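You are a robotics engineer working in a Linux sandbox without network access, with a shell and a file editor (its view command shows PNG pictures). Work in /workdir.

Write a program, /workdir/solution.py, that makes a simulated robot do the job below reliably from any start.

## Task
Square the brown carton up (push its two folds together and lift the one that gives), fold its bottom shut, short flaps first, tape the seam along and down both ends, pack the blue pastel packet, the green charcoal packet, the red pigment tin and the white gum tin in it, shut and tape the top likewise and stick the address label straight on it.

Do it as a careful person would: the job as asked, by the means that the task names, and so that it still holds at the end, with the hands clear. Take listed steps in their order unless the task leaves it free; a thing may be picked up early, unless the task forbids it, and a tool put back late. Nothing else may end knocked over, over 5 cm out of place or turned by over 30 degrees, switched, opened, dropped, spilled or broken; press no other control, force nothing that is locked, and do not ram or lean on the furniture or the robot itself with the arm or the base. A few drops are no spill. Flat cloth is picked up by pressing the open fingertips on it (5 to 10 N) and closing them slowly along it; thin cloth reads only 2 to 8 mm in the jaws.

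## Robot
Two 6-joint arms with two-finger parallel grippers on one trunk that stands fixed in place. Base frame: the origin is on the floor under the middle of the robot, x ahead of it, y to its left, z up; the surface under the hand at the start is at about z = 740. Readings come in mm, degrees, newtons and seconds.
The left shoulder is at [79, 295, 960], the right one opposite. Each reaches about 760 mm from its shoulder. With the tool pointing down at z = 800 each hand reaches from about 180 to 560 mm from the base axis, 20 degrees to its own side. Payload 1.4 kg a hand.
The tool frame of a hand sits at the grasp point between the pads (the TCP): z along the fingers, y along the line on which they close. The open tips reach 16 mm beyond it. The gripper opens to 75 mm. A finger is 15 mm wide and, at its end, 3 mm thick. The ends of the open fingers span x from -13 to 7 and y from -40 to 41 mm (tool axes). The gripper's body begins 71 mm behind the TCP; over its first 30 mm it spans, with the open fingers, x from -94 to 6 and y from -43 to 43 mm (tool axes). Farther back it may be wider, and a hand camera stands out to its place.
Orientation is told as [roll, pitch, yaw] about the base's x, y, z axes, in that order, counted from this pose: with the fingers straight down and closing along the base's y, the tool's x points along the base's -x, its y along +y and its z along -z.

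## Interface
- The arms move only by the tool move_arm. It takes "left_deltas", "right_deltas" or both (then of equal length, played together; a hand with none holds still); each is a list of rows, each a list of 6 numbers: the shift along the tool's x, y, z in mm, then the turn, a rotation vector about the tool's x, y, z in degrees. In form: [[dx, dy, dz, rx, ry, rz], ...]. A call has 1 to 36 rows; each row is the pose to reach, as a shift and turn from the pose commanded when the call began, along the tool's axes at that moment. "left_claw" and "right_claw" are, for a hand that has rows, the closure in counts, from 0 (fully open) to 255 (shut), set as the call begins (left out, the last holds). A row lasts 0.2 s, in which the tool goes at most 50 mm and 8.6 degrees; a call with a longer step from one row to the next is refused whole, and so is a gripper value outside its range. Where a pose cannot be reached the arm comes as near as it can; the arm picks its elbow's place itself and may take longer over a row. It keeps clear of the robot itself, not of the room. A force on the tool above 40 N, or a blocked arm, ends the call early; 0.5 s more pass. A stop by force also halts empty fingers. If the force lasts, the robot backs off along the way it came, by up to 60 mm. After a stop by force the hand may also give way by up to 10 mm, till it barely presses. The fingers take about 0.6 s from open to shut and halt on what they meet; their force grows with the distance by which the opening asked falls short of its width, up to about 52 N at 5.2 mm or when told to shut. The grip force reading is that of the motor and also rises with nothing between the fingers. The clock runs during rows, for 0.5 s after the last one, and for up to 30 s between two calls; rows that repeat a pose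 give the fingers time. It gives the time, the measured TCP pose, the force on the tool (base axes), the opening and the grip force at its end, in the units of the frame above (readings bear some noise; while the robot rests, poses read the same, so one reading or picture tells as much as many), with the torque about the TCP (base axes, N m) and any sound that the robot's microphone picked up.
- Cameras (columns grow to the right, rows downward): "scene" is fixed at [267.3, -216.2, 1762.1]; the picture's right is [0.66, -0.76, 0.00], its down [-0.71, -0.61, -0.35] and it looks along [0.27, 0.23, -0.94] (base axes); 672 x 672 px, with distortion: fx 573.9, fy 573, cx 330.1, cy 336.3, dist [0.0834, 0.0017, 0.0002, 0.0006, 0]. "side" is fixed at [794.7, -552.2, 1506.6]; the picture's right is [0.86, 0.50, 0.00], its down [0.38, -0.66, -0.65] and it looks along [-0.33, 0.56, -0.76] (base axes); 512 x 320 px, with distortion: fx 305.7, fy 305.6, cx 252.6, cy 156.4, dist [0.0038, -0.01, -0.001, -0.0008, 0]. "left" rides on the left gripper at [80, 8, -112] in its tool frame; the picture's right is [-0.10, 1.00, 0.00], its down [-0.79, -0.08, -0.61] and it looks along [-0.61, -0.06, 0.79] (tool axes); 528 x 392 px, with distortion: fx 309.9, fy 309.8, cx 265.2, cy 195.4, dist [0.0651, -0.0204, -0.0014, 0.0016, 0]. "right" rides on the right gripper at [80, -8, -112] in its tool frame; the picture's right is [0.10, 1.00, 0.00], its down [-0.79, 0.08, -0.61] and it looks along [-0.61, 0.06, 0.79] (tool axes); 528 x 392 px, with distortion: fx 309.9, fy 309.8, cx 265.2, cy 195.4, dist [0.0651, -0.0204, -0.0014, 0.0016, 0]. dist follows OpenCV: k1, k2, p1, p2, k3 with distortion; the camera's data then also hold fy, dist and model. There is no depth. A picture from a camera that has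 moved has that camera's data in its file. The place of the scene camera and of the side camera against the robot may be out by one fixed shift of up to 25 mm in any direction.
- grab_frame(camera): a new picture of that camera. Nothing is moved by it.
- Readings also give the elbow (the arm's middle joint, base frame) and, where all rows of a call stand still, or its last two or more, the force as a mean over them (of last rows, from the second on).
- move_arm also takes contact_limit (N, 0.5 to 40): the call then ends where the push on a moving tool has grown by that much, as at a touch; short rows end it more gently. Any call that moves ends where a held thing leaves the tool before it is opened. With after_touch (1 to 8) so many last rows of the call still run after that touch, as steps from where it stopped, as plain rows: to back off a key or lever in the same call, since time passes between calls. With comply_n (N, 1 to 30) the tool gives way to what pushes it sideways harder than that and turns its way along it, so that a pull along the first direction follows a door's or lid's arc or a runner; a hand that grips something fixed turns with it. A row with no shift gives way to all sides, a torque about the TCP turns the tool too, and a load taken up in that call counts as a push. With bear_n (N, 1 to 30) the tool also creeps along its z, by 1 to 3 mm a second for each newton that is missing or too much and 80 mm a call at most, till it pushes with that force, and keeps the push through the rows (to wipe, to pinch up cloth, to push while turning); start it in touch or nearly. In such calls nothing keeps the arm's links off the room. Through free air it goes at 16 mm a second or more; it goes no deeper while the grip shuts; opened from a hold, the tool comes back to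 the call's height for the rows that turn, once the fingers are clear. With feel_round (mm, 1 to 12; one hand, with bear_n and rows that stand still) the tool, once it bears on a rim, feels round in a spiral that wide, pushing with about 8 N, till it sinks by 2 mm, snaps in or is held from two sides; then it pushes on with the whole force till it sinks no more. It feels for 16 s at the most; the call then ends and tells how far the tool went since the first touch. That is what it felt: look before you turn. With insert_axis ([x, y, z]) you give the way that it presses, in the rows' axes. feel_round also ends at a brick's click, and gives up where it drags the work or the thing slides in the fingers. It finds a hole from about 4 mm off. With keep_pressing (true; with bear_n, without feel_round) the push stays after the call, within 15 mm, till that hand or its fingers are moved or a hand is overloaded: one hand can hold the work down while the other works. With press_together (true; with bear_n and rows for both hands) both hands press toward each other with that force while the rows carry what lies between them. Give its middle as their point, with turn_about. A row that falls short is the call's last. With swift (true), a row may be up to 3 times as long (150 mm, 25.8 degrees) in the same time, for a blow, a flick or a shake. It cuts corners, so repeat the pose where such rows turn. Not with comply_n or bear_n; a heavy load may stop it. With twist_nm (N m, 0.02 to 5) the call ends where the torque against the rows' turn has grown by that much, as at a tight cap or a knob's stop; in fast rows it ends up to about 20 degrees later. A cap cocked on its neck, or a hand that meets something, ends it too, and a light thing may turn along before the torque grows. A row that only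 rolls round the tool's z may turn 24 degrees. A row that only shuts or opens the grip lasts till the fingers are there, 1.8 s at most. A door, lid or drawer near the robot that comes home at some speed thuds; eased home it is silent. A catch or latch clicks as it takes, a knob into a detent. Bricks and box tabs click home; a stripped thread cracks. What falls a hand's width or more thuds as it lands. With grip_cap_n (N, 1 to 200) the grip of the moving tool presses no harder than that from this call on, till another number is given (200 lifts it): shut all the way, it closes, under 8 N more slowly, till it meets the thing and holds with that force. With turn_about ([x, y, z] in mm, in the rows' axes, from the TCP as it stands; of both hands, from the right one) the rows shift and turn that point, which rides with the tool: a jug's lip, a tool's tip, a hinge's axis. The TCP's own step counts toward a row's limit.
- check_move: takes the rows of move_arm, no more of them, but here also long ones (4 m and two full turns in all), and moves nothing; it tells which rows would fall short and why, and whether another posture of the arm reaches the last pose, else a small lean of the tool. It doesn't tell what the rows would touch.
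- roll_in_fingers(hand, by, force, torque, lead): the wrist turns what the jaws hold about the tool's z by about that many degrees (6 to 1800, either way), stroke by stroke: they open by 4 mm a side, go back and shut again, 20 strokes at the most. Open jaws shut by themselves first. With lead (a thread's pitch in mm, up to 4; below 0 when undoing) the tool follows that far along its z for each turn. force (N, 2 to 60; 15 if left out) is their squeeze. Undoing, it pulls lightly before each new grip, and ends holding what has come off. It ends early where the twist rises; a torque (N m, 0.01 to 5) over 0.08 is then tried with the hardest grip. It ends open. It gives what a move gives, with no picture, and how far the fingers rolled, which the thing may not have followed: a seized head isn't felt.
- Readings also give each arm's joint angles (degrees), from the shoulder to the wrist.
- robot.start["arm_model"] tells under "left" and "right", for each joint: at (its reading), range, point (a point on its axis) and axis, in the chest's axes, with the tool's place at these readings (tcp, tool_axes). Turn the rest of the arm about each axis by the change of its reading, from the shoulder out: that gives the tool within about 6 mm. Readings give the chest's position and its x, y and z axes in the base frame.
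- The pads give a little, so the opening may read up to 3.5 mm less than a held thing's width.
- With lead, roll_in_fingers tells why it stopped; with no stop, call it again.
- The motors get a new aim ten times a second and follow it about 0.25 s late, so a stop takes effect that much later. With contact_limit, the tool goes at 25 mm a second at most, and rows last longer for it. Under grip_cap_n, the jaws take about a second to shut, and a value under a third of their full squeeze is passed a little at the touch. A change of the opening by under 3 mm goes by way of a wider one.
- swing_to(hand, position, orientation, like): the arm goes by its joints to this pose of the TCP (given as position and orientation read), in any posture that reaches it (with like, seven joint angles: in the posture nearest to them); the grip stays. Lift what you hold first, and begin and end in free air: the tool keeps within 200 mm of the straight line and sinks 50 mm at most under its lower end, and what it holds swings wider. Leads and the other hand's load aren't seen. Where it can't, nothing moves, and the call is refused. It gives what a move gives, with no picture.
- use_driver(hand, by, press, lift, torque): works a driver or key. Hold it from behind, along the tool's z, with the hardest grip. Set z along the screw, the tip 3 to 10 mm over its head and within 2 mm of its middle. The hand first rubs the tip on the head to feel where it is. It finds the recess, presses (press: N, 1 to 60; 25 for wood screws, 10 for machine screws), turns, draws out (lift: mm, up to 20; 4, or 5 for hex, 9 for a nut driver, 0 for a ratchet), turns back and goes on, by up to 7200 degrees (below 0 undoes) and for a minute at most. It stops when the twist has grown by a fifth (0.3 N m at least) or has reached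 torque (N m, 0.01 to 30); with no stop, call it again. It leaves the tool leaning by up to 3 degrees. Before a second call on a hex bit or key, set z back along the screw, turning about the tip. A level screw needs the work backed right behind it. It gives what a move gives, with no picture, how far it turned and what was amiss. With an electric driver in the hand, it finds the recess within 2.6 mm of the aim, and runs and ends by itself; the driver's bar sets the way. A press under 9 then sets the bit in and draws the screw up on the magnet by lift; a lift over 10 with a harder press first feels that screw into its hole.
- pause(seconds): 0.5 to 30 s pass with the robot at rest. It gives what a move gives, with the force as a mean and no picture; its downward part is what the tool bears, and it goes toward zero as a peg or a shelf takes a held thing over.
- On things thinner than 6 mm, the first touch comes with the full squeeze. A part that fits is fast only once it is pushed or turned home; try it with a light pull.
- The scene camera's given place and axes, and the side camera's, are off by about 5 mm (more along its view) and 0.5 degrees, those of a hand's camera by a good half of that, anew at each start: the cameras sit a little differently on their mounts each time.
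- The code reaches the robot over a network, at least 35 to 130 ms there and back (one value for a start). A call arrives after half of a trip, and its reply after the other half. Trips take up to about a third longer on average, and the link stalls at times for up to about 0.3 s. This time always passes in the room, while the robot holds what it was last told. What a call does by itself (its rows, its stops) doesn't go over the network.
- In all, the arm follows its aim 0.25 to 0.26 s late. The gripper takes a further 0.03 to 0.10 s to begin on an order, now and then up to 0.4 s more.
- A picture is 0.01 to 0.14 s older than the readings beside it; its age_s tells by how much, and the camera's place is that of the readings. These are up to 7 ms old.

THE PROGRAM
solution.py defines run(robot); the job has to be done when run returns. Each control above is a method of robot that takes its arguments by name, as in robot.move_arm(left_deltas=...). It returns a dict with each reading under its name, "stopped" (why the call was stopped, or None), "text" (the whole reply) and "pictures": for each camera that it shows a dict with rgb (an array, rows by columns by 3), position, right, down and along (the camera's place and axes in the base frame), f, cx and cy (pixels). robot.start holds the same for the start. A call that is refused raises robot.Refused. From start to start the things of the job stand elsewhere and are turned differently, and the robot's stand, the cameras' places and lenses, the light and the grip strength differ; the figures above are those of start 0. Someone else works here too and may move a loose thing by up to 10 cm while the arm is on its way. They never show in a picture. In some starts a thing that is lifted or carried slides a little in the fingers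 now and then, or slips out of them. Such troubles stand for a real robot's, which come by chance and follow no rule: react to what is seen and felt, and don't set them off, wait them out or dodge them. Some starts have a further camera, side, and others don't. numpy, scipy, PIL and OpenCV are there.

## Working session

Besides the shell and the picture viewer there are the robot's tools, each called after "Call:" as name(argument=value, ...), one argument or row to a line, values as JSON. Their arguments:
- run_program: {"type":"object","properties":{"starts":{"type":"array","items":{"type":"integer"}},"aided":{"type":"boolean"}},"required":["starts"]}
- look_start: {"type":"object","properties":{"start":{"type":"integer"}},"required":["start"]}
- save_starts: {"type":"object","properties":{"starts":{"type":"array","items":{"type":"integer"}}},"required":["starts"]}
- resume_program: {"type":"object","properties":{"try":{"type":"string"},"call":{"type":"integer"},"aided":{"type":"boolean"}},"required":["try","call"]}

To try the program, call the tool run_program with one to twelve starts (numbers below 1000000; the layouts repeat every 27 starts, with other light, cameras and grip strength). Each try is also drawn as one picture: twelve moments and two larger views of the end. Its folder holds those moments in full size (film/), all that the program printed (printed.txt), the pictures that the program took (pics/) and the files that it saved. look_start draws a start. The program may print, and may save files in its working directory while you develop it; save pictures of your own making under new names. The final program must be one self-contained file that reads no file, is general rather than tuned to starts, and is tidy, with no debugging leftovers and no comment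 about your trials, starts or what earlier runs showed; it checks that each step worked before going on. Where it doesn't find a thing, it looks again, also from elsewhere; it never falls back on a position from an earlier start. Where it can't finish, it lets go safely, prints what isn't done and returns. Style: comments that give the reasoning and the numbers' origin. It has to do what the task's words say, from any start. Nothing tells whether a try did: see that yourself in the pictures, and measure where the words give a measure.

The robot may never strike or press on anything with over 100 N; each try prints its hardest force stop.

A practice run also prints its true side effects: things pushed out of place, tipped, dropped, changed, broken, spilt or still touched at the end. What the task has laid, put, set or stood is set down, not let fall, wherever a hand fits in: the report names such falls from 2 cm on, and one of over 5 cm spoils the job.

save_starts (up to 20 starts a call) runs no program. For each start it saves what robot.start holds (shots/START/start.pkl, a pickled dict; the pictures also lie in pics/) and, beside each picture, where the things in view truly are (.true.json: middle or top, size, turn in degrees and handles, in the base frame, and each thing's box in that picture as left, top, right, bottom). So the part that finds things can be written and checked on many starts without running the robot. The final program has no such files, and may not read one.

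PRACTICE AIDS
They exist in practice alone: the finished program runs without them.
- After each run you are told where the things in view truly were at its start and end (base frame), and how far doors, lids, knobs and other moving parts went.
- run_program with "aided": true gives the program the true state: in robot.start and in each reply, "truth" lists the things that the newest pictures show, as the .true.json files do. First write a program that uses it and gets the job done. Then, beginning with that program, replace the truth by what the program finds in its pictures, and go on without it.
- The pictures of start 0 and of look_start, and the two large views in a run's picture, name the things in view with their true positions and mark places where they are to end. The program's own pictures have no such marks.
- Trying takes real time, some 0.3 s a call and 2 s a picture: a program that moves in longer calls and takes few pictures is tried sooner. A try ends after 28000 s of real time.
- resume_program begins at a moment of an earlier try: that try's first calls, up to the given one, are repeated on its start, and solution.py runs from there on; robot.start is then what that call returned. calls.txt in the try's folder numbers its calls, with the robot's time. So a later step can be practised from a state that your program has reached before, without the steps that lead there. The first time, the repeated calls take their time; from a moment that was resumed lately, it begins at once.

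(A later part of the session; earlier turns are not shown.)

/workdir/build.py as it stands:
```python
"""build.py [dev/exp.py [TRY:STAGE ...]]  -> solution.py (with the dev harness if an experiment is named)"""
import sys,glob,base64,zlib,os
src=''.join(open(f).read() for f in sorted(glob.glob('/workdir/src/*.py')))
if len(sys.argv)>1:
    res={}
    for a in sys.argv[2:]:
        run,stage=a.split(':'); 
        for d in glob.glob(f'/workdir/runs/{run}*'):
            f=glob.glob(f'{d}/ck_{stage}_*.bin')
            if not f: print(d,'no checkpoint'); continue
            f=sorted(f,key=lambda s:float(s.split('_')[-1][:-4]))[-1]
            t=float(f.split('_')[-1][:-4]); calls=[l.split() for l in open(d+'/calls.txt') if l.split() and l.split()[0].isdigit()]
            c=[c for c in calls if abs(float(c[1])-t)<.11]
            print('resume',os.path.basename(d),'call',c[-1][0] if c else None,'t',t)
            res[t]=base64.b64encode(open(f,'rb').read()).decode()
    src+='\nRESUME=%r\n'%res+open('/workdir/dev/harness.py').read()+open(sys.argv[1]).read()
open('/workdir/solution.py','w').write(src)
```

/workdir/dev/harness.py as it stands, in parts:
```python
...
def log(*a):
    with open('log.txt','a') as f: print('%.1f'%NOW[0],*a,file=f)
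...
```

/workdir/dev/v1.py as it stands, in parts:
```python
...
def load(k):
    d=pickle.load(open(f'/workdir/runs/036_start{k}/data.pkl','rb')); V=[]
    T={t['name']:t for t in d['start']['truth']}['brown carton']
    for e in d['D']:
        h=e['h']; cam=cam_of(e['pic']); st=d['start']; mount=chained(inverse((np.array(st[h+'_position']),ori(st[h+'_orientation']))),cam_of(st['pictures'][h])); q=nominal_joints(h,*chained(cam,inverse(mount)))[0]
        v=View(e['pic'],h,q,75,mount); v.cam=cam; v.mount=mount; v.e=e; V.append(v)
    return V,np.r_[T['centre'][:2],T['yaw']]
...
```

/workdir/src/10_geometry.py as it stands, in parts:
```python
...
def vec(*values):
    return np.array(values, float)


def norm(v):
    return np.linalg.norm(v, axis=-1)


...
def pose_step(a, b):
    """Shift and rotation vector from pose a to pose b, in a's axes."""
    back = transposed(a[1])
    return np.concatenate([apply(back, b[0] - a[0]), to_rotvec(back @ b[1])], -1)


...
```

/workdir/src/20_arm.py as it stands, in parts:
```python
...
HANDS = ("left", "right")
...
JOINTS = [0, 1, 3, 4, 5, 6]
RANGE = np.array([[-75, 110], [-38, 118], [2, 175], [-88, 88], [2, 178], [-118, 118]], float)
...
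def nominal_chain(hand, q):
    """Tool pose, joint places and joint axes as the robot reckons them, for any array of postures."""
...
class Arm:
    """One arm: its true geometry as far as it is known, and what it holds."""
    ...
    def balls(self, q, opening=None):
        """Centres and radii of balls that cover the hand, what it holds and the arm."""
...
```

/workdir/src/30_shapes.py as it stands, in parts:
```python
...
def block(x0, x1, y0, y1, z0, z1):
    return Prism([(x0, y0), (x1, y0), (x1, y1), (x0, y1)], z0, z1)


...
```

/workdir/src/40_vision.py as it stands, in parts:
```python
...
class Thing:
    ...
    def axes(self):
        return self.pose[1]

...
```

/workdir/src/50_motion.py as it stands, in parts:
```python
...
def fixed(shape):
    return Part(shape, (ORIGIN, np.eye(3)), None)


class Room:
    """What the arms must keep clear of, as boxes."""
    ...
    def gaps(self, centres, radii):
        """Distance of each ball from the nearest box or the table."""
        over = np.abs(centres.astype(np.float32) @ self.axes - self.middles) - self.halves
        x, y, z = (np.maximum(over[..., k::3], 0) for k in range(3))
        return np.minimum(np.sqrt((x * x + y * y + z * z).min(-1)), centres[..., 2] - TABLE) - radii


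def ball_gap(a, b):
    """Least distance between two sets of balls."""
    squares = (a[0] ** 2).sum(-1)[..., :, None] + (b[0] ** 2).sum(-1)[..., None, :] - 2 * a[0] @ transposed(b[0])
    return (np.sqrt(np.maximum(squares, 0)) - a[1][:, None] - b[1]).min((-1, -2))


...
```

```bash
cd /workdir && cat src/90_packing.py src/92_label.py
```

```text
# ---------------------------------------------------------------- packing

def turn_over(scene):
    """Stand the carton on its taped bottom at the packing spot, in two quarter turns."""
    if scene.things["carton"].axes[2, 2] > 0.5:
        slide_to(scene, scene.packing_spot, 40)
    while scene.things["carton"].axes[2, 2] > -0.5:
        carry_carton(scene, quarter_turn(scene.things["carton"], scene.packing_spot))
        see_carton(scene, 10, 0, 0)
    carton = scene.things["carton"]
    spot = on_table(*carton.place[:2], heading(carton.axes[:, 0]))
    scene.things["carton"] = standing(spot, 180 - carton.shape[CORNER], (90, 90), (0, 0))
    scene.turned_over = True


# How far across the carton each of the goods goes, and on what.  The gripper is 86 mm wide and 200 mm long, so it
# only gets down near the middle; the ends have to stay empty anyway, for the short flaps to be creased.
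PACKING = {"blue packet": (33, None), "green packet": (-31, None),
           "red tin": (33, "blue packet"), "white tin": (-31, "green packet")}


def packed_pose(scene, name, grasp):
    """The pose of one of the goods in the carton, as the upright hand puts it there."""
    across, under = PACKING[name]
    place = vec(4, across, BOARD - HEIGHT / 2)
    if under:
        place[1:] = np.clip(scene.packed[under][1], across - 5, across + 5), place[2] + extent(under)[2]
    axes = DOWN @ grasp[1].T
    return chained(scene.things["carton"].pose, (place - (foot(name) @ axes.T)[:, 2].min() * Z, axes))


def way_in(arm, place, axes):
    """Goals from over the flaps down to a pose in the carton.  High up, the hand has to lean in order to reach."""
    top, way = TABLE + HEIGHT + FLAP + 55, []
    leans = turn(np.cross(place - shoulder(arm.hand), Z), np.arange(0, 36, 1.5)) @ axes
    for level in np.linspace(top, place[2] + 45, 4):
        margins = arm.joints(vec(*place[:2], level), leans)[1]
        way.append(Goal(vec(*place[:2], level), leans[np.argmax(np.minimum(margins, 3))]))
    return way


def pack(scene, name):
    """Put one of the goods down in the open carton."""
    body, arm, lean = scene.body, scene.body.arms["left"], grasps(name)[1]
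    park(scene, name)
    grasp = take(scene, "left", name, np.where(lean < 10, -(lean / 5) ** 2, -np.inf))
    body.move({"left": Goal(body.aim("left").place + 35 * Z)})
    body.travel({"left": way_in(arm, *chained(packed_pose(scene, name, grasp), grasp))[0]}, scene.room())
    scene.check_hold("left")
    see_carton(scene, 4, 0, 3, ("left",), from_here=True)
    pose = packed_pose(scene, name, grasp)
    way = way_in(arm, *chained(pose, grasp))
    body.travel({"left": way[0]}, scene.room())
    body.move({"left": way[1]}, step=15)
    body.settle("left")
    body.move({"left": way[2:]}, step=15)
    set_down(scene, "left", pose)
    body.move({"left": way[::-1]}, step=20)
    thing = scene.things.pop(name)
    found = scene.eyes.fit(thing, [scene.picture("left")], np.r_[5, 5, 4, 0, 0, 4 * ("packet" in name)])
    scene.packed[name] = carried(inverse(scene.things["carton"].pose), found.place)[0]


# ---------------------------------------------------------------- the label

# Where the fingertips hold the label: 14 mm in from the end that overhangs the feeder by 33 mm.
PINCH = vec(0, -43, 0)
# From there it reaches 100 mm, and droops by about so many degrees more than the fingers slope.
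LABEL_REACH, DROOP = 100, 11
# At this slope of the fingers, the gripper's body stays clear of the carton's top.
LAYING_SLOPE = 35
# Its place, as the instruction card shows it: on the near flap, with its length along the seam.
LABEL_ON_CARTON = vec(0, -40, HEIGHT / 2 + BOARD), rz(-90)
# The label is pressed on at these points in turn, from its far end to the held one and from its middle outward.
DABS = vec(*[(x, y, 0) for y in np.linspace(51, -51, 7) for x in (0, 16, 32, -16, -32)])
LABEL_STRIP = block(-38, 38, 0, 28.5, -0.3, 0.3)


def held_label_parts(pose, shape):
    """The label hanging from its pinched point.  shape: how it has slid and turned in the fingers, and its droop."""
    pose = stepped(pose, vec(*shape[:2], 0, 0, 0, shape[2]))
    edge, parts = carried(pose, vec(0, -57, 0) - PINCH), []
    for share in (0.2, 0.9, 1.2, 1.3):
        parts.append(Part(LABEL_STRIP, (edge.ravel(), pose[1] @ about(0, -share * shape[3])), "pale"))
        edge = edge + 28.5 * parts[-1].pose[1][:, 1]
    return parts


def laying_way(spot, chord):
    """The pose of the label's pinched point as it swings down about the far end, which touches first and sticks."""
    return chained(spot, (57 * Y + about(0, -chord) @ (-LABEL_REACH * Y), about(0, -LAYING_SLOPE)))


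def choose_pinch(scene):
    """The fingers' axes on the label, and the slope at which they take it; the less it is bent and skewed the better."""
    skew, flip, slope = grid(np.arange(-30, 31, 10), [0, 180], np.arange(5, 46, 5))
    grips, label = rz(skew) @ axes_from(Y, X) @ rz(flip), scene.things["label"]
    scores = [ease(scene.body.arms["left"], carried(label.pose, PINCH - back * Y), label.axes @ about(0, -slope) @ grips,
                   scene.room("label", "carton"), 30) for back in (0, 45)]
    k = best_of(np.min(scores, 0) - slope / 20 - np.abs(skew) / 30, "take the label")
    return grips[k], slope[k]


def labelling_spot(scene, grip, pinching):
    """The nearest spot at which the carton is clear of the left hand at the feeder, and suits it for laying the label."""
    arm, carton, others = scene.body.arms["left"], scene.things["carton"], scene.parts("carton")
    here = *carton.place[:2], heading(carton.axes[:, 0])
    x, y, yaw = (np.r_[now, values] for now, values in
                 zip(here, grid(np.arange(360, 540, 15.0), np.arange(-290, 0, 15.0), np.arange(-90, -29, 10.0))))
    spots, (centres, radii) = on_table(x, y, yaw), arm.balls(arm.joints(*pinching)[0], 30)
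    poses, outline = standing(spots, 90, (90, 90), (90, 90)).pose, carried(spots, FOOTPRINT)
    beyond = np.abs(carried(inverse(poses), centres.reshape(-1, 3))) - (vec(LENGTH, WIDTH, HEIGHT) / 2 + BOARD)
    from_hand = (norm(beyond.clip(min=0)) - np.tile(radii, len(centres))).min(-1)
    # On its way there it keeps clear of the other things, and the fingertips need room at its ends.
    gap, now = free_plan([corners_of(part) for part in others]), outline[0]
    from_things = np.min([gap(now + share * (outline - now)).min(-1) for share in (0.3, 0.6, 1)], 0)
    reach = norm((carried(spots, LENGTH / 2 * X)[:, 0] - shoulder("right"))[:, :2])
    spare = np.min([from_hand - 25, from_things - min(30, from_things[0]), outline[..., 0].min(-1) - scene.edges[0] + 30,
                    545 - reach], 0)
    laying = [ease(arm, place, axes @ grip, Room(others)) for place, axes in
              (laying_way(chained(poses, LABEL_ON_CARTON), chord) for chord in (0, 60))]
    k = best_of(np.min(laying, 0) + np.minimum(spare, 0) / 5 - norm(outline - now).max(-1) / 300, "label the carton")
    return spots[0][k], spots[1][k]


def take_label(scene):
    """Peel the label off the feeder, one finger over it and one under it."""
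    body, (grip, slope) = scene.body, choose_pinch(scene)

    def at(back=0, up=0):
        return Goal(*chained(scene.things["label"].pose, (PINCH + vec(0, -back, up), about(0, -slope) @ grip)))

    slide_to(scene, labelling_spot(scene, grip, poses_between(at(45), at(), 3)), 15)
    scene.step_aside("right")
    # From close by, a label that fills the picture no longer looks whiter than the rest.
    scene.things["label"] = Thing(rigid((LABEL, "pale")), scene.things["label"].pose)
    scene.look("left", outline_of(scene.things["label"]), distances=(190, 330))
    unmoved = scene.confirm("label", "left")
    scene.things["feeder"] = Thing(feeder_parts, chained(scene.things["label"].pose, inverse(LABEL_ON_FEEDER)))
    if not unmoved:
        raise GiveUp("the label was no longer in its place")
    body.travel({"left": at(45)}, scene.room(), {"left": 30})
    body.settle("left")
    body.move({"left": at()}, step=10)
    body.settle("left")
    body.grip("left", 0, rows=5, grip_cap_n=200)
    body.move({"left": [at(0, 6), at(10, 20), at(30, 45), at(55, 75)]}, step=7)
    scene.in_hand["left"] = Held("label", scene.things.pop("label"), (ORIGIN, grip), 0)
    outline = outline_of(Thing(held_label_parts, (ORIGIN, np.eye(3)), (0, 0, 0, DROOP)))
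    body.arms["left"].held = np.c_[outline @ grip + TIP, np.full(len(outline), 4)]


def label_in_fingers(scene, grip):
    """The grasp that the left hand truly has on the label, as the right camera shows it."""
    tips, views = scene.body.pose("left"), []
    label = Thing(held_label_parts, (tips[0], tips[1] @ grip.T), (0, 0, 0, DROOP))
    for count in range(5):
        views.append(scene.look("right", outline_of(label)[::3], distances=(220, 360), unlike=views))
        if count:
            found = scene.eyes.fit(label, views, np.r_[0, 0, 2, 3, 3, 0, 5, 5, 6, 4])
            if found.share > 0.5:
                return chained(inverse(stepped((ORIGIN, np.eye(3)), vec(*found.shape[:2], 0, 0, 0, found.shape[2]))),
                               (ORIGIN, grip))
    scene.body.arms["left"].empty()
    scene.things["label"] = scene.in_hand.pop("left").thing
    raise GiveUp("the label was not seen in the fingers")


def dabbing_axes(scene, spot):
    """How the shut right fingers stand to press all over the label, clear of the left hand that still holds it."""
    right, left = scene.body.arms["right"], scene.body.arms["left"].balls(scene.body.q("left"))
    axes, liking = cone(-Z, 50, 4000)
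    score = liking + np.min([ease(right, place, axes, scene.room(), touching=True)
                             for place in carried(spot, DABS[[2, 4, -3, -1]])], 0)
    able = np.isfinite(score)
    gaps = np.min([ball_gap(right.balls(right.joints(place, axes[able])[0], 0), left) for place in carried(spot, DABS[15:20])], 0)
    score[able] += np.where(gaps > 8, np.minimum(gaps / 12, 2), -np.inf)
    return axes[best_of(score, "press the label on")]


def stick_label(scene):
    """Lay the label on the carton with the left hand, and press it on all over with the right one."""
    body = scene.body
    if "left" not in scene.in_hand:
        take_label(scene)
    grip, chords = scene.in_hand["left"].grasp[1], np.linspace(LAYING_SLOPE + DROOP + 4, 4, 6)
    place, axes = laying_way(chained(scene.things["carton"].pose, LABEL_ON_CARTON), chords[0])
    body.travel({"left": Goal(place + 35 * Z, axes @ grip)}, scene.room())
    body.settle("left")
    grasp = label_in_fingers(scene, grip)
    spot = chained(see_carton(scene, 4, 0, 0, ("right", "right"), from_here=True).pose, LABEL_ON_CARTON)
    first, *way = (Goal(*chained(laying_way(spot, chord), grasp)) for chord in chords)
    body.move({"left": first._replace(place=first.place + 8 * Z)}, step=8)
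    body.settle("left", within=1)
    body.move({"left": [first, *way]}, step=6)
    body.arms["left"].held = NOTHING

    def dabs(points):
        return [goal for place in carried(spot, points)
                for goal in (Goal(place + 9 * Z), Goal(place, None, -6 * Z), Goal(place, None, -6 * Z), Goal(place + 9 * Z))]

    body.grip("right", 0)
    body.travel({"right": Goal(carried(spot, DABS[0])[0] + 30 * Z, dabbing_axes(scene, spot))}, scene.room())
    body.settle("right")
    body.move({"right": dabs(DABS[:20]) + dabs(DABS[15:16])[:2]}, rows=2)
    # The glue clings to the lower finger, which is drawn out from under the label while the right hand holds that down.
    body.move({"left": Goal(way[-1].place + 4 * Z)}, {"left": 9}, rows=3)
    del scene.in_hand["left"]
    body.move({"left": [Goal(way[-1].place - back * spot[1][:, 1] + up * Z) for back, up in ((22, 5), (50, 25))]}, step=4)
    body.move({"right": dabs(DABS[15:16])[-1]}, rows=2)
    scene.step_aside("left")
    body.move({"right": dabs(DABS[20:])}, rows=2)
    body.move({"right": Goal(body.aim("right").place + 40 * Z)})
    body.grip("right", 75)
    label, views = Thing(rigid((LABEL, "pale")), spot), []
    for _ in range(2):
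        views.append(scene.look("right", corners_of(label.parts()[0]), distances=(220, 360), unlike=views))
    found = scene.eyes.fit(label, views, sliding(label, 6, 4))
    if found.share < 0.5 or abs(wrap(heading(found.axes[:, 0]) - heading(spot[1][:, 0]))) > 8:
        raise GiveUp("the label was not seen lying straight on the carton")
```

```bash
cd /workdir && cat > dev/x_guard.py <<'E'
def main(scene):
    body=scene.body; rng=np.random.default_rng(int(abs(body.q('left')[0])*1000)); out=[]; arms=body.arms
    room=Room([fixed(block(0,1,0,1,0,1))]); lo=vec(-10,-15,30,-50,30,-110); hi=vec(100,70,150,85,150,110)
    def gap(a,b): return ball_gap(arms['left'].balls(a,0),arms['right'].balls(b,0))
    def free(h,q): return room.gaps(*arms[h].balls(q,0)).min(-1)>25
    while len(out)<330:
        Q={}
        for h in HANDS:
            q=rng.uniform(lo,hi,(3000,6)); Q[h]=q[free(h,q)][:500]
        g=gap(Q['left'],Q['right'])
        for k in np.flatnonzero((g<0)&(g>-45))[:40]:
            a,b=Q['left'][k],Q['right'][k]; best=None
            for _ in range(6):
                d=[rng.normal(0,6,6)-vec(12,0,0,0,0,0) for h in HANDS]; t=np.linspace(1.3,0,34)[:,None]
                A,B=(a+t*d[0]).clip(*RANGE.T),(b+t*d[1]).clip(*RANGE.T); G=gap(A,B)
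                if G[0]>100 and free('left',A).all() and free('right',B).all(): best=A,B; break
            if best is None: continue
            rows={h+'_deltas':pose_step(nominal_chain(h,body.drives[h].sent),nominal_chain(h,np.vstack([(body.drives[h].sent+q[0])/2-vec(15,0,0,0,0,0),q]))).tolist() for h,q in zip(HANDS,best)}
            try: r=body.robot.check_move(**rows)
            except body.robot.Refused as e: log('refused',e); continue
            out.append((A,B,r['text']))
    pickle.dump(out,open('guard.pkl','wb')); log(out[0][2][:1500])
E
python build.py dev/x_guard.py
```

```text
(no output)
```

Call:
run_program(
  starts=[3,9],
)

```text
start 3: the program ran to its end; ended at 18 s after 336 calls; force stops 0; side effects: none; picture: runs/058_start3/film.png
truly, at the start (base frame, mm): brown carton middle [459.0, -98.0, 742.0], turned -93.0 degrees; blue pastel packet middle [471.0, 99.0, 752.0], turned 3.0 degrees; brown carton inside top [415.0, -96.0, 828.0], turned -93.0 degrees; green charcoal packet middle [336.0, 248.0, 751.0], turned -19.0 degrees; red pigment tin middle [568.0, 267.0, 761.0], turned 103.0 degrees; white gum tin middle [444.0, 240.0, 758.0], turned 175.0 degrees; address label middle [620.0, 155.0, 815.0], turned -90.0 degrees; brown carton left bottom flap middle [371.0, -59.0, 749.0], turned to 0.0 degrees (shut 90.0, open 0.0); brown carton front bottom flap middle [365.0, -94.0, 742.0], turned to 0.0 degrees (shut 90.0, open 0.0); brown carton back bottom flap middle [357.0, -263.0, 752.0], turned to 0.0 degrees (shut 90.0, open 0.0); brown carton left wall middle [461.0, -63.0, 749.0], turned to 2.0 degrees (shut 90.0, open 0.0); brown carton right bottom flap middle [359.0, -298.0, 745.0], turned to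 -0.0 degrees (shut 90.0, open 0.0); brown carton back wall middle [451.0, -268.0, 752.0], turned to 178.0 degrees (shut 90.0, open 0.0); brown carton right wall middle [449.0, -303.0, 745.0], turned to 2.0 degrees (shut 90.0, open 0.0); brown carton left top flap middle [551.0, -67.0, 749.0], turned to 0.0 degrees (shut 90.0, open 0.0); brown carton front top flap middle [553.0, -103.0, 742.0], turned to 0.0 degrees (shut 90.0, open 0.0)
truly, at the end (base frame, mm): brown carton middle [459.0, -98.0, 742.0], turned -93.0 degrees; blue pastel packet middle [471.0, 99.0, 752.0], turned 3.0 degrees; brown carton inside top [415.0, -96.0, 828.0], turned -93.0 degrees; green charcoal packet middle [336.0, 248.0, 751.0], turned -19.0 degrees; red pigment tin middle [568.0, 267.0, 761.0], turned 103.0 degrees; white gum tin middle [444.0, 240.0, 758.0], turned 175.0 degrees; address label middle [620.0, 155.0, 815.0], turned -90.0 degrees; brown carton left bottom flap middle [371.0, -59.0, 749.0], turned to 0.0 degrees (shut 90.0, open 0.0); brown carton front bottom flap middle [365.0, -94.0, 742.0], turned to 0.0 degrees (shut 90.0, open 0.0); brown carton back bottom flap middle [357.0, -263.0, 752.0], turned to 0.0 degrees (shut 90.0, open 0.0); brown carton left wall middle [461.0, -63.0, 749.0], turned to 2.0 degrees (shut 90.0, open 0.0); brown carton right bottom flap middle [359.0, -298.0, 745.0], turned to -0.0 degrees (shut 90.0, open 0.0); brown carton back wall middle [451.0, -268.0, 752.0], turned to 178.0 degrees (shut 90.0, open 0.0); brown carton right wall middle [449.0, -303.0, 745.0], turned to 2.0 degrees (shut 90.0, open 0.0); brown carton left top flap middle [551.0, -67.0, 749.0], turned to 0.0 degrees (shut 90.0, open 0.0); brown carton front top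 flap middle [553.0, -103.0, 742.0], turned to 0.0 degrees (shut 90.0, open 0.0)
truly, parts that move: brown carton left bottom flap turns from 90 (shut) to 0 (open) degrees: 0 at the start, 0 to 0 on the way, 0 at the end; brown carton front bottom flap turns from 90 (shut) to 0 (open) degrees: 0 at the start, 0 to 0 on the way, 0 at the end; brown carton back bottom flap turns from 90 (shut) to 0 (open) degrees: 0 at the start, 0 to 0 on the way, 0 at the end; brown carton left wall turns from 90 (shut) to 0 (open) degrees: 2 at the start, 2 to 2 on the way, 2 at the end; brown carton right bottom flap turns from 90 (shut) to 0 (open) degrees: -0 at the start, -0 to -0 on the way, -0 at the end; brown carton back wall turns from 90 (shut) to 0 (open) degrees: 178 at the start, 178 to 178 on the way, 178 at the end; brown carton right wall turns from 90 (shut) to 0 (open) degrees: 2 at the start, 2 to 2 on the way, 2 at the end; brown carton left top flap turns from 90 (shut) to 0 (open) degrees: 0 at the start, 0 to 0 on the way, 0 at the end

start 9: the program ran to its end; ended at 35 s after 347 calls; force stops 0; side effects: none; picture: runs/058_start9/film.png
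truly, at the start (base frame, mm): brown carton middle [407.0, -191.0, 742.0], turned -63.0 degrees; blue pastel packet middle [366.0, 185.0, 752.0], turned -74.0 degrees; brown carton inside top [367.0, -211.0, 828.0], turned -63.0 degrees; green charcoal packet middle [365.0, 54.0, 751.0], turned -69.0 degrees; red pigment tin middle [585.0, 180.0, 761.0], turned -159.0 degrees; white gum tin middle [510.0, 24.0, 758.0], turned 119.0 degrees; address label middle [685.0, 26.0, 815.0], turned -98.0 degrees; brown carton left bottom flap middle [311.0, -200.0, 749.0], turned to 0.0 degrees (shut 90.0, open 0.0); brown carton front bottom flap middle [323.0, -233.0, 742.0], turned to 0.0 degrees (shut 90.0, open 0.0); brown carton left wall middle [391.0, -159.0, 749.0], turned to 2.0 degrees (shut 90.0, open 0.0); brown carton left top flap middle [472.0, -119.0, 749.0], turned to 0.0 degrees (shut 90.0, open 0.0); brown carton front top flap middle [491.0, -148.0, 742.0], turned to 0.0 degrees (shut 90.0, open 0.0); brown carton back bottom flap middle [400.0, -385.0, 752.0], turned to 0.0 degrees (shut 90.0, open 0.0); brown carton back wall middle [484.0, -342.0, 752.0], turned to 178.0 degrees (shut 90.0, open 0.0); brown carton back top flap middle [567.0, -300.0, 752.0], turned to 0.0 degrees (shut 90.0, open 0.0); brown carton right top flap middle [580.0, -333.0, 745.0], turned to -0.0 degrees (shut 90.0, open 0.0)
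truly, at the end (base frame, mm): brown carton middle [407.0, -191.0, 742.0], turned -63.0 degrees; blue pastel packet middle [366.0, 185.0, 752.0], turned -74.0 degrees; brown carton inside top [367.0, -211.0, 828.0], turned -63.0 degrees; green charcoal packet middle [365.0, 54.0, 751.0], turned -69.0 degrees; red pigment tin middle [585.0, 180.0, 761.0], turned -159.0 degrees; white gum tin middle [510.0, 24.0, 758.0], turned 119.0 degrees; address label middle [685.0, 26.0, 815.0], turned -98.0 degrees; brown carton left bottom flap middle [311.0, -200.0, 749.0], turned to 0.0 degrees (shut 90.0, open 0.0); brown carton front bottom flap middle [323.0, -233.0, 742.0], turned to 0.0 degrees (shut 90.0, open 0.0); brown carton left wall middle [391.0, -159.0, 749.0], turned to 2.0 degrees (shut 90.0, open 0.0); brown carton left top flap middle [472.0, -119.0, 749.0], turned to 0.0 degrees (shut 90.0, open 0.0); brown carton front top flap middle [491.0, -148.0, 742.0], turned to 0.0 degrees (shut 90.0, open 0.0); brown carton back bottom flap middle [400.0, -385.0, 752.0], turned to 0.0 degrees (shut 90.0, open 0.0); brown carton back wall middle [484.0, -342.0, 752.0], turned to 178.0 degrees (shut 90.0, open 0.0); brown carton back top flap middle [567.0, -300.0, 752.0], turned to 0.0 degrees (shut 90.0, open 0.0); brown carton right top flap middle [580.0, -333.0, 745.0], turned to -0.0 degrees (shut 90.0, open 0.0)
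truly, parts that move: brown carton left bottom flap turns from 90 (shut) to 0 (open) degrees: 0 at the start, 0 to 0 on the way, 0 at the end; brown carton front bottom flap turns from 90 (shut) to 0 (open) degrees: 0 at the start, 0 to 0 on the way, 0 at the end; brown carton left wall turns from 90 (shut) to 0 (open) degrees: 2 at the start, 2 to 2 on the way, 2 at the end; brown carton left top flap turns from 90 (shut) to 0 (open) degrees: 0 at the start, 0 to 0 on the way, 0 at the end; brown carton front top flap turns from 90 (shut) to 0 (open) degrees: 0 at the start, 0 to 0 on the way, 0 at the end; brown carton back bottom flap turns from 90 (shut) to 0 (open) degrees: 0 at the start, 0 to 0 on the way, 0 at the end; brown carton back wall turns from 90 (shut) to 0 (open) degrees: 178 at the start, 178 to 178 on the way, 178 at the end; brown carton back top flap turns from 90 (shut) to 0 (open) degrees: 0 at the start, 0 to 0 on the way, 0 at the end
```

```bash
cd /workdir && grep -v refused runs/058_start3/log.txt | cut -c1-900 | head; grep -c refused runs/058_start*/log.txt; python - <<'E'
import pickle,re,collections
D=[x for k in (3,9) for x in pickle.load(open(f'/workdir/runs/058_start{k}/guard.pkl','rb'))]
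print(collections.Counter(re.sub(r'[\d.]+','N',d[2])[:260] for d in D).most_common(6))
E
```

```text
0.0 every row is in reach
runs/058_start3/log.txt:0
runs/058_start9/log.txt:0
[('every row is in reach', 271), ('left hand would fall short: row N (row N: the arm would meet the other arm; short by N mm and N degrees; another posture of the arm reaches the last pose)', 38), ('right hand would fall short: row N (row N: the arm would meet the other arm; short by N mm and N degrees; another posture of the arm reaches the last pose)', 37), ('left hand would fall short: row N (row N: the arm would meet the other arm; short by N mm and N degrees; another posture of the arm reaches the last pose)\nright hand would fall short: row N, N (row N: the arm would meet the other arm; short by N mm and N degre', 17), ('left hand would fall short: row N (row N: the arm would meet the other arm; short by N mm and N degrees; no clear posture reaches the last pose from here)', 16), ('right hand would fall short: row N, N (row N: the arm would meet the other arm; short by N mm and N degrees; another posture of the arm reaches the last pose)', 14)]
```

```bash
cd /workdir && cat > dev/h2.py <<'E'
exec(open('/workdir/dev/new.py').read())
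from scipy.optimize import least_squares
D=[x for k in (3,9) for x in pickle.load(open(f'/workdir/runs/058_start{k}/guard.pkl','rb'))]
def skel(h,q):
    c=nominal_chain(h,q); p=c.points; T=lambda *v:c.place+c.axes@vec(*v)
    return [(p[...,1,:],p[...,2,:]),(p[...,2,:],p[...,3,:]),(p[...,3,:],p[...,4,:]),(p[...,4,:],T(-44,0,-81)),(T(0,0,-70),T(0,0,0)),(T(80,0,-112),T(80,0,-112))]
N=['up','fore','wrist','motor','finger','cam']; t=np.linspace(0,1,16)[:,None,None]
def dist(A,B):
    a=np.array([x+t*(y-x) for x,y in skel('left',A)]); b=np.array([x+t*(y-x) for x,y in skel('right',B)])
    return norm(a[:,None,:,None]-b[None,:,None,:]).min((2,3)).transpose(2,0,1)
arms={h:Arm(h) for h in HANDS}
for a in arms.values(): a.errors=0*a.errors
first=[];OK=[];G=[]
for A,B,txt in D:
    r=[int(x) for x in re.findall(r'row (\d+): the arm would meet the other',txt)]; allr=[int(x) for x in re.findall(r'short: row (\d+)',txt)]
    d=dist(A,B); g=ball_gap(arms['left'].balls(A,0),arms['right'].balls(B,0))
    if r and min(r)>3 and min(r)==min(allr): k=min(r)-2; first.append(d[k]); OK.append(d[:k]); G.append(g[k])
    elif not allr: OK.append(d)
OK=np.vstack(OK); first=np.array(first); print(len(first),len(OK),'my gap at refusal',np.percentile(G,[0,25,50,75,90,97,100]).round())
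m=OK.min(0); m=np.minimum(m,m.T); print(N); print(m.round()); print(np.percentile(OK,.3,axis=0).round())
ex=(first-m).reshape(len(first),-1); print('unexplained',np.percentile(ex.min(1),[10,50,75,90,97,100]).round())
print(np.bincount(ex.argmin(1),minlength=36).reshape(6,6))
for ql,qr in (([30,48,49,58,60,-2],[83,-7,130,-27,128,-43]),([72,30,64,81,138,-6],[19,32,49,81,65,107]),([27,51,31,71,63,-2],[82,-8,127,-27,127,-42])): print(dist(vec(ql),vec(qr))[0].round())
pickle.dump((first,OK),open('/tmp/g.pkl','wb'))
E
python dev/h2.py
```

```text
333 16254 my gap at refusal [-50.  -1.  18.  37.  52.  67.  92.]
['up', 'fore', 'wrist', 'motor', 'finger', 'cam']
[[262. 112.  87.  48.   4.  28.]
 [112.  43.  29.   4.   3.   2.]
 [ 87.  29.  36.   2.   2.  16.]
 [ 48.   4.   2.   9.   2.   3.]
 [  4.   3.   2.   2.   2.   3.]
 [ 28.   2.  16.   3.   3.  18.]]
[[320. 184. 138. 104.  64.  86.]
 [173.  80.  70.  61.  24.  51.]
 [138.  63.  64.  58.  27.  47.]
 [ 98.  44.  39.  39.  23.  30.]
 [ 58.  37.  26.  22.  19.  40.]
 [101.  34.  50.  45.  36.  55.]]
unexplained [ 38.  75.  94. 109. 130. 163.]
[[ 1  0  6  5  4 12]
 [ 2 13  1  3 33  7]
 [12  2 22  0 10 18]
 [ 7  6  0 14 25  5]
 [ 4 29  5 22 10  4]
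 [10 10 14  7  3  7]]
[[524. 312. 245. 162. 114. 250.]
 [519. 312. 246. 163. 109. 244.]
 [547. 404. 376. 310. 244. 312.]
 [520. 425. 400. 335. 260. 305.]
 [477. 410. 389. 333. 256. 277.]
 [493. 374. 339. 273. 187. 237.]]
[[417. 415. 469. 455. 423. 385.]
 [176. 170. 268. 282. 287. 264.]
 [164. 163. 268. 279. 273. 264.]
 [165. 164. 251. 225. 216. 234.]
 [240. 233. 271. 219. 180. 230.]
 [298. 294. 343. 316. 288. 278.]]
[[535. 323. 256. 173. 107. 241.]
 [535. 323. 257. 173. 105. 240.]
 [576. 418. 385. 317. 252. 331.]
 [554. 434. 405. 338. 263. 319.]
 [512. 417. 392. 332. 253. 289.]
 [521. 378. 341. 271. 183. 247.]]
```

```bash
cd /workdir && cat > dev/h3.py <<'E'
exec(open('/workdir/dev/new.py').read())
D=[x for k in (3,9) for x in pickle.load(open(f'/workdir/runs/058_start{k}/guard.pkl','rb'))]
for d in D[:60]:
    if 'meet' in d[2] and len(d[2])>260: print(re.sub('; short by[^)]*','',d[2])[:230].replace('\n',' | '))
def pts(h,q):
    c=nominal_chain(h,q); p=c.points; T=lambda *v:c.place+c.axes@vec(*v); L=lambda a,b,t:a+t*(b-a)
    return np.stack([L(p[:,1],p[:,2],.5),p[:,2],L(p[:,2],p[:,3],.33),L(p[:,2],p[:,3],.66),p[:,3],p[:,4],T(-44,0,-81),c.place],1)
first=[];OK=[]
for A,B,txt in D:
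    r=[int(x) for x in re.findall(r'row (\d+): the arm would meet the other',txt)]; allr=[int(x) for x in re.findall(r'short: row (\d+)',txt)]
    d=norm(pts('left',A)[:,:,None]-pts('right',B)[:,None])
    if r and min(r)>3 and min(r)==min(allr): k=min(r)-2; first.append(d[k]); OK.append(d[:k-1])
    elif not allr: OK.append(d)
OK=np.vstack(OK); first=np.array(first); m=OK.min(0); print(m.round()); print((first<m+4).sum(0)); print(np.percentile(first,3,axis=0).round())
E
python dev/h3.py
```

```text
left hand would fall short: row 24, 25, 26 (row 24: the arm would meet the other arm) | right hand would fall short: row 25, 26 (row 25: the arm would meet the other arm)
left hand would fall short: row 2, 5, 6, 7, 8, 9, 10, 11, 12, 13, 14, 15, 16, 17, 18, 19, 20, 21, 22, 23, 24, 25 (row 2: joint 6 at its end (1 is at the shoulder)) | right hand would fall short: row 24 (row 24: the arm would meet th
left hand would fall short: row 2, 3, 4, 26, 27, 28, 29, 30, 31, 32, 33, 34 (row 2: joint 6 at its end (1 is at the shoulder)) | right hand would fall short: row 33, 34 (row 33: the arm would meet the other arm)
left hand would fall short: row 11 (row 11: the arm would meet the other arm) | right hand would fall short: row 2, 11 (row 2: the arm can't take that pose from this posture)
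left hand would fall short: row 29, 30, 31 (row 29: the arm would meet the other arm) | right hand would fall short: row 30, 31 (row 30: the arm would meet the other arm)
left hand would fall short: row 27, 28 (row 27: the arm would meet the other arm) | right hand would fall short: row 20, 21, 22, 23, 24, 25, 26, 27 (row 20: the arm would meet the robot's body)
left hand would fall short: row 19, 20 (row 19: the arm would meet the other arm) | right hand would fall short: row 18, 19 (row 18: the arm would meet the other arm)
left hand would fall short: row 18, 19, 20 (row 18: the arm would meet the other arm) | right hand would fall short: row 19, 20 (row 19: the arm would meet the other arm)
left hand would fall short: row 14, 15, 16 (row 14: the arm would meet the other arm) | right hand would fall short: row 15 (row 15: the arm would meet the other arm)
left hand would fall short: row 15, 16, 17 (row 15: the arm would meet the other arm) | right hand would fall short: row 16 (row 16: the arm would meet the other arm)
left hand would fall short: row 30 (row 30: the arm would meet the other arm) | right hand would fall short: row 29, 30 (row 29: the arm would meet the other arm)
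left hand would fall short: row 30 (row 30: the arm would meet the other arm) | right hand would fall short: row 26, 27, 28, 29, 30 (row 26: the arm would meet the other arm)
left hand would fall short: row 30, 31, 32 (row 30: the arm would meet the other arm) | right hand would fall short: row 31, 32 (row 31: the arm would meet the other arm)
left hand would fall short: row 24, 25, 26, 27 (row 24: the arm would meet the other arm) | right hand would fall short: row 26, 27 (row 26: the arm would meet the other arm)
[[408. 349. 302. 245. 174. 124.  89.  67.]
 [339. 262. 213. 178. 112.  95.  48.   6.]
 [307. 207. 163. 132.  93.  69.  43.  13.]
 [253. 168. 147. 113.  62.  44.  34.   9.]
 [181. 123.  84.  75.  51.  39.  43.  11.]
 [120.  92.  52.  32.  44.  56.  33.  14.]
 [ 89.  78.  43.   5.  18.  14.  35.  19.]
 [ 23.  13.  47.  46.  20.  13.  12.  25.]]
[[0 0 0 0 0 0 0 1]
 [0 0 0 0 0 0 0 0]
 [0 0 0 0 0 0 0 0]
 [1 0 0 0 0 0 0 0]
 [1 0 0 1 0 0 0 0]
 [1 0 0 0 0 0 0 0]
 [0 0 0 0 0 0 1 0]
 [0 0 2 0 0 0 0 0]]
[[467. 421. 369. 327. 285. 234. 210. 165.]
 [414. 368. 317. 270. 223. 185. 146. 124.]
 [369. 314. 271. 223. 186. 162. 130. 101.]
 [315. 264. 231. 187. 158. 147. 133.  92.]
 [262. 217. 182. 153. 123. 139. 125.  84.]
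 [221. 162. 146. 131. 126. 125. 106.  67.]
 [204. 143. 125. 107. 118. 108.  81.  68.]
 [183. 121. 100.  98.  89.  80.  69.  86.]]
```

```bash
cd /workdir && cat > dev/h3.py <<'E'
exec(open('/workdir/dev/new.py').read())
D=[x for k in (3,9) for x in pickle.load(open(f'/workdir/runs/058_start{k}/guard.pkl','rb'))]
def skel(h,q):
    c=nominal_chain(h,q); p=c.points; T=lambda *v:c.place+c.axes@vec(*v)
    return [(p[...,1,:],p[...,2,:]),(p[...,2,:],p[...,3,:]),(p[...,3,:],p[...,4,:]),(p[...,4,:],T(-44,0,-81)),(T(-44,0,-81),T(0,0,0)),(T(80,0,-112),T(80,0,-112)),(p[...,2,:],p[...,4,:]),(p[...,4,:],c.place),(p[...,3,:],c.place)]
N=['up','fore','wrist','motor','finger','cam','e-p5','p5-tcp','p4-tcp']; t=np.linspace(0,1,16)[:,None,None]; n=len(N)
def dist(A,B):
    a=np.array([x+t*(y-x) for x,y in skel('left',A)]); b=np.array([x+t*(y-x) for x,y in skel('right',B)])
    d=norm(a[:,None,:,None]-b[None,:,None,:]).min((2,3)).transpose(2,0,1); return np.minimum(d,d.transpose(0,2,1))
S=[];K=[]
for A,B,txt in D:
    r=[int(x) for x in re.findall(r'row (\d+): the arm would meet the other',txt)]; allr=[int(x) for x in re.findall(r'short: row (\d+)',txt)]
    if r and min(r)>3 and min(r)==min(allr): S.append(dist(A,B)); K.append(min(r)-2)
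    elif not allr: S.append(dist(A,B)); K.append(34)
S=np.array(S);K=np.array(K); T=np.zeros((n,n))
def hit(T): return np.c_[(S<T).any((2,3)),np.ones(len(S),bool)].argmax(1)
def score(T): return np.exp(-((hit(T)-K)/2.)**2).sum()
print(len(K),score(T))
for it in range(9):
    best=(0,)
    for i in range(n):
        for j in range(i,n):
            for v in range(0,220,5):
                U=T.copy(); U[i,j]=v; s=score(U)
                if s>best[0]: best=(s,i,j,v)
    if best[0]<score(T)+3: break
    T[best[1],best[2]]=best[3]; print(N[best[1]],N[best[2]],best[3],round(best[0]))
e=hit(T)-K; print(np.histogram(e,[-40,-10,-4,-1.5,1.5,4,10,40])[0],np.histogram(e[K<34],[-40,-10,-4,-1.5,1.5,4,10,40])[0])
E
python dev/h3.py
```

```text
604 277.2395633078694
[  0   0   0 276  11  91 226] [  0   0   0   5  11  91 226]
```

```bash
cd /workdir && cat >> dev/h3.py <<'E'
F=S[K<34]; Kf=K[K<34]; first=F[np.arange(len(F)),Kf]
print('K',np.histogram(Kf,range(0,36,4))[0])
T=np.zeros((n,n)); S0,K0=S,K; S,K=F,Kf
for it in range(7):
    best=(0,)
    for i in range(n):
        for j in range(i,n):
            for v in range(0,260,5):
                U=T.copy(); U[i,j]=v; s=score(U)
                if s>best[0]: best=(s,i,j,v)
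    if best[0]<score(T)+3: break
    T[best[1],best[2]]=best[3]; print(N[best[1]],N[best[2]],best[3],round(best[0]),'of',len(K))
print('fail',np.percentile(first[:,1,7],[5,25,50,75,95]).round(),'never',np.percentile(S0[K0==34][:,:,1,7].min(1),[5,25,50,75,95]).round())
print(''.join('X' if 'meet' in d[2] else '.' if 'every' in d[2] else 'o' for d in D))
E
python dev/h3.py
```

```text
604 277.2395633078694
[  0   0   0 276  11  91 226] [  0   0   0   5  11  91 226]
K [ 0  1 24 40 65 76 68 54]
e-p5 p5-tcp 110 88 of 333
fore motor 130 102 of 333
up cam 125 110 of 333
fore cam 70 117 of 333
e-p5 p5-tcp 100 121 of 333
wrist motor 110 128 of 333
e-p5 p5-tcp 75 133 of 333
fail [ 66.  99. 125. 152. 191.] never [ 19.  53.  91. 134. 196.]
.XXo.XX.XXX.XXXoXXXX.....X....XXX.XXX.XXXXXXXX.....XXXX.XXXXX.XoX..X.Xo..Xo.o.X..XXX.Xo.XX.XXX.XXXXX.X.oXXX...X.XXXX..XXXXXXX..XoX.oXXX...XX.XXX.XX.X..XXXXXXXXXX.XXXXX.XX.XXX....X..XX.XoXX.XX.X..X.XXXoXX.....oX.XXXXo.XXoX...XX..o.X..XXX.XX.XXXX.XX..XXX.X..X.XX..XX..XXoXXX..XXXXXX.o..XX..XX..XX....XXX.X.XX.X.XoX.XX.X.XoXo.X.XXXX.XoX..X.XXXXXXXXXX.XXX..o..X.XXX..XX...XX....XXXXX...XXXX.XXX...X..XXXX.XX..o..XXXXX..X......XXXXXX.X.Xo.XXX...X...XXXXXX.....X..XXXX..XXXX.....XXX.....X.X..X.XoX...X..X.XXX.XXX...X.X...X.X..X..oo..XXXXX..X...X..XX.o...Xo.XX.XXX.XXX...XXXXXX.X..X.XoXXX.Xo.XX.XoXoXXX..XXXXX.XX..XXXXXoXXX.X..X..X.X......XXXoX.XXX.XX.X.XoXX.XX.XXXX.XXX.X.X......XXX.XXX.oo
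```

```bash
cd /workdir && cat > dev/h4.py <<'E'
exec(open('/workdir/dev/new.py').read())
from scipy.optimize import minimize
D=[x for k in (3,9) for x in pickle.load(open(f'/workdir/runs/058_start{k}/guard.pkl','rb'))]
QA=[];QB=[];K=[]
for A,B,txt in D:
    r=[int(x) for x in re.findall(r'row (\d+): the arm would meet the other',txt)]; allr=[int(x) for x in re.findall(r'short: row (\d+)',txt)]
    if r and min(r)>3 and min(r)==min(allr): QA.append(A);QB.append(B);K.append(min(r)-2)
    elif not allr: QA.append(A);QB.append(B);K.append(34)
QA,QB,K=map(np.array,(QA,QB,K)); i=np.arange(len(K)); k=K.clip(max=33); y=K<34
def pts(h,q):
    c=nominal_chain(h,q); p=c.points; T=lambda *v:c.place+c.axes@vec(*v); L=lambda a,b,t:a+t*(b-a)
    return np.stack([p[:,2],L(p[:,2],p[:,3],.5),p[:,3],p[:,4],T(-44,0,-81),c.place],1)
a,b=pts('left',QA[i,k]),pts('right',QB[i,k])
def auc(x): return (x[y][:,None]>x[~y]).mean()
for j,n in enumerate('elbow mid p4 p5 fl tcp'.split()): print(n,'L',[round(auc(a[:,j,c]),2) for c in range(3)],'R',[round(auc(b[:,j,c]),2) for c in range(3)],'L-R',[round(auc((a-b)[:,j,c]),2) for c in range(3)],np.percentile((a-b)[y,j,1],[5,25,50,75,95]).round(),np.percentile((a-b)[~y,j,1],[5,25,50,75,95]).round())
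print([round(auc(QA[i,k][:,c]),2) for c in range(6)],[round(auc(QB[i,k][:,c]),2) for c in range(6)])
for h,Q in zip(HANDS,(QA,QB)):
    s=nominal_chain(h,np.array(pickle.load(open('shots/3/start.pkl','rb'))[h+'_joint angles'])[JOINTS]); st=pose_step(s,nominal_chain(h,Q[:,0])); print(h,auc(norm(st[:,:3])),auc(norm(st[:,3:])))
    c=nominal_chain(h,Q); print('step mm',np.percentile(norm(np.diff(c.place,axis=1)).mean(1),[5,50,95]))
E
python dev/h4.py
```

```text
elbow L [np.float64(0.54), np.float64(0.48), np.float64(0.46)] R [np.float64(0.52), np.float64(0.45), np.float64(0.51)] L-R [np.float64(0.52), np.float64(0.54), np.float64(0.46)] [369. 416. 450. 487. 551.] [338. 401. 439. 489. 557.]
mid L [np.float64(0.54), np.float64(0.5), np.float64(0.45)] R [np.float64(0.53), np.float64(0.44), np.float64(0.5)] L-R [np.float64(0.51), np.float64(0.58), np.float64(0.46)] [220. 282. 320. 355. 400.] [166. 257. 298. 343. 416.]
p4 L [np.float64(0.54), np.float64(0.51), np.float64(0.45)] R [np.float64(0.54), np.float64(0.44), np.float64(0.5)] L-R [np.float64(0.51), np.float64(0.61), np.float64(0.46)] [ 44. 130. 192. 229. 277.] [ -9.  94. 159. 206. 292.]
p5 L [np.float64(0.54), np.float64(0.51), np.float64(0.45)] R [np.float64(0.54), np.float64(0.44), np.float64(0.49)] L-R [np.float64(0.51), np.float64(0.61), np.float64(0.46)] [-57.  61. 125. 165. 214.] [-105.   18.   83.  141.  217.]
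fl L [np.float64(0.55), np.float64(0.52), np.float64(0.45)] R [np.float64(0.54), np.float64(0.44), np.float64(0.49)] L-R [np.float64(0.51), np.float64(0.63), np.float64(0.47)] [-148.    7.   55.  108.  170.] [-225.  -60.   19.   73.  141.]
tcp L [np.float64(0.57), np.float64(0.54), np.float64(0.46)] R [np.float64(0.54), np.float64(0.44), np.float64(0.49)] L-R [np.float64(0.52), np.float64(0.63), np.float64(0.47)] [-248.  -91.   -7.   88.  184.] [-345. -145.  -62.   22.  137.]
[np.float64(0.47), np.float64(0.54), np.float64(0.51), np.float64(0.49), np.float64(0.54), np.float64(0.44)] [np.float64(0.44), np.float64(0.49), np.float64(0.52), np.float64(0.5), np.float64(0.5), np.float64(0.47)]
left 0.5086156266968075 0.5195416819033055
step mm [ 2.6   6.21 10.74]
right 0.48430349168356546 0.5128818855756125
step mm [ 2.34  5.92 10.58]
```

```bash
cd /workdir && cat > dev/h5.py <<'E'
src=open('/workdir/dev/h3.py').read(); exec(src[:src.index('def hit')])
first=S[K<34][np.arange((K<34).sum()),K[K<34]]; never=S[K==34].min(1); B=[0,40,60,80,100,120,140,160,180,200]
for i,j in((0,2),(0,3),(0,4),(1,1),(1,2),(1,3),(1,4),(2,2),(2,3),(3,3),(3,4)): print('%6s %6s'%(N[i],N[j]),np.histogram(first[:,i,j],B)[0],np.histogram(never[:,i,j],B)[0])
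print([re.sub('.*short by','',d[2].split('\n')[0])[:26] for d in D if 'meet' in d[2]][:24])
E
python dev/h5.py; grep -n -i "check_move" -r dev/*.py | head -5
```

```text
    up  wrist [ 0  0  0  1  1  2  8 12 23] [ 0  0  0  3  5  5 16 13 21]
    up  motor [ 0  0  1  0  9 12 16 23 36] [ 0  1  4 15  8 10 16 10 23]
    up finger [ 0  4  1  8 14 17 27 23 19] [ 7  7  7 11  8 10 11 13 15]
  fore   fore [ 0  0  2  4  9  6 14 25 20] [ 0  2 10 12  9 11 20 26 39]
  fore  wrist [ 0  0  6  8 15 21 42 52 54] [ 2  9 19 16 32 28 40 39 32]
  fore  motor [ 0  0  4 19 43 83 65 67 28] [ 9 18 35 45 50 31 27 22 16]
  fore finger [ 1 12 22 53 62 56 50 35 24] [37 32 30 40 24 39 20 18 19]
 wrist  wrist [ 0  0  4  6 12 23 35 48 43] [ 2  7 14 29 20 21 34 29 22]
 wrist  motor [ 0  0  5 19 52 61 55 35 24] [16 20 24 43 30 34 34 25 13]
 motor  motor [ 1  1 12 16 32 36 47 35 31] [11 16 31 37 25 30 29 19 18]
 motor finger [11 15 29 30 29 33 33 29 19] [42 32 36 32 19 30  8 14 12]
[' 3.0 mm and 0.0 degrees; a', ' 3.0 mm and 0.0 degrees; n', ' 4.0 mm and 0.0 degrees; a', ' 6.0 mm and 1.0 degrees; n', ' 4.0 mm and 0.0 degrees; a', ' 3.0 mm and 0.0 degrees; a', ' 5.0 mm and 1.0 degrees; n', ' 3.0 mm and 1.0 degrees; a', ' 212.0 mm and 53.0 degrees', ' 197.0 mm and 47.0 degrees', ' 5.0 mm and 1.0 degrees; n', ' 3.0 mm and 1.0 degrees; a', ' 12.0 mm and 1.0 degrees; ', ' 5.0 mm and 1.0 degrees; n', ' 7.0 mm and 1.0 degrees; a', ' 7.0 mm and 1.0 degrees; a', ' 9.0 mm and 1.0 degrees; n', ' 3.0 mm and 1.0 degrees; a', ' 10.0 mm and 1.0 degrees; ', ' 6.0 mm and 1.0 degrees; n', ' 9.0 mm and 1.0 degrees; n', ' 4.0 mm and 0.0 degrees; n', ' 13.0 mm and 2.0 degrees; ', ' 3.0 mm and 1.0 degrees; a']
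dev/x5.py:13:            r=body.robot.check_move(right_deltas=rows.tolist())
dev/x_guard.py:19:            try: r=body.robot.check_move(**rows)
```

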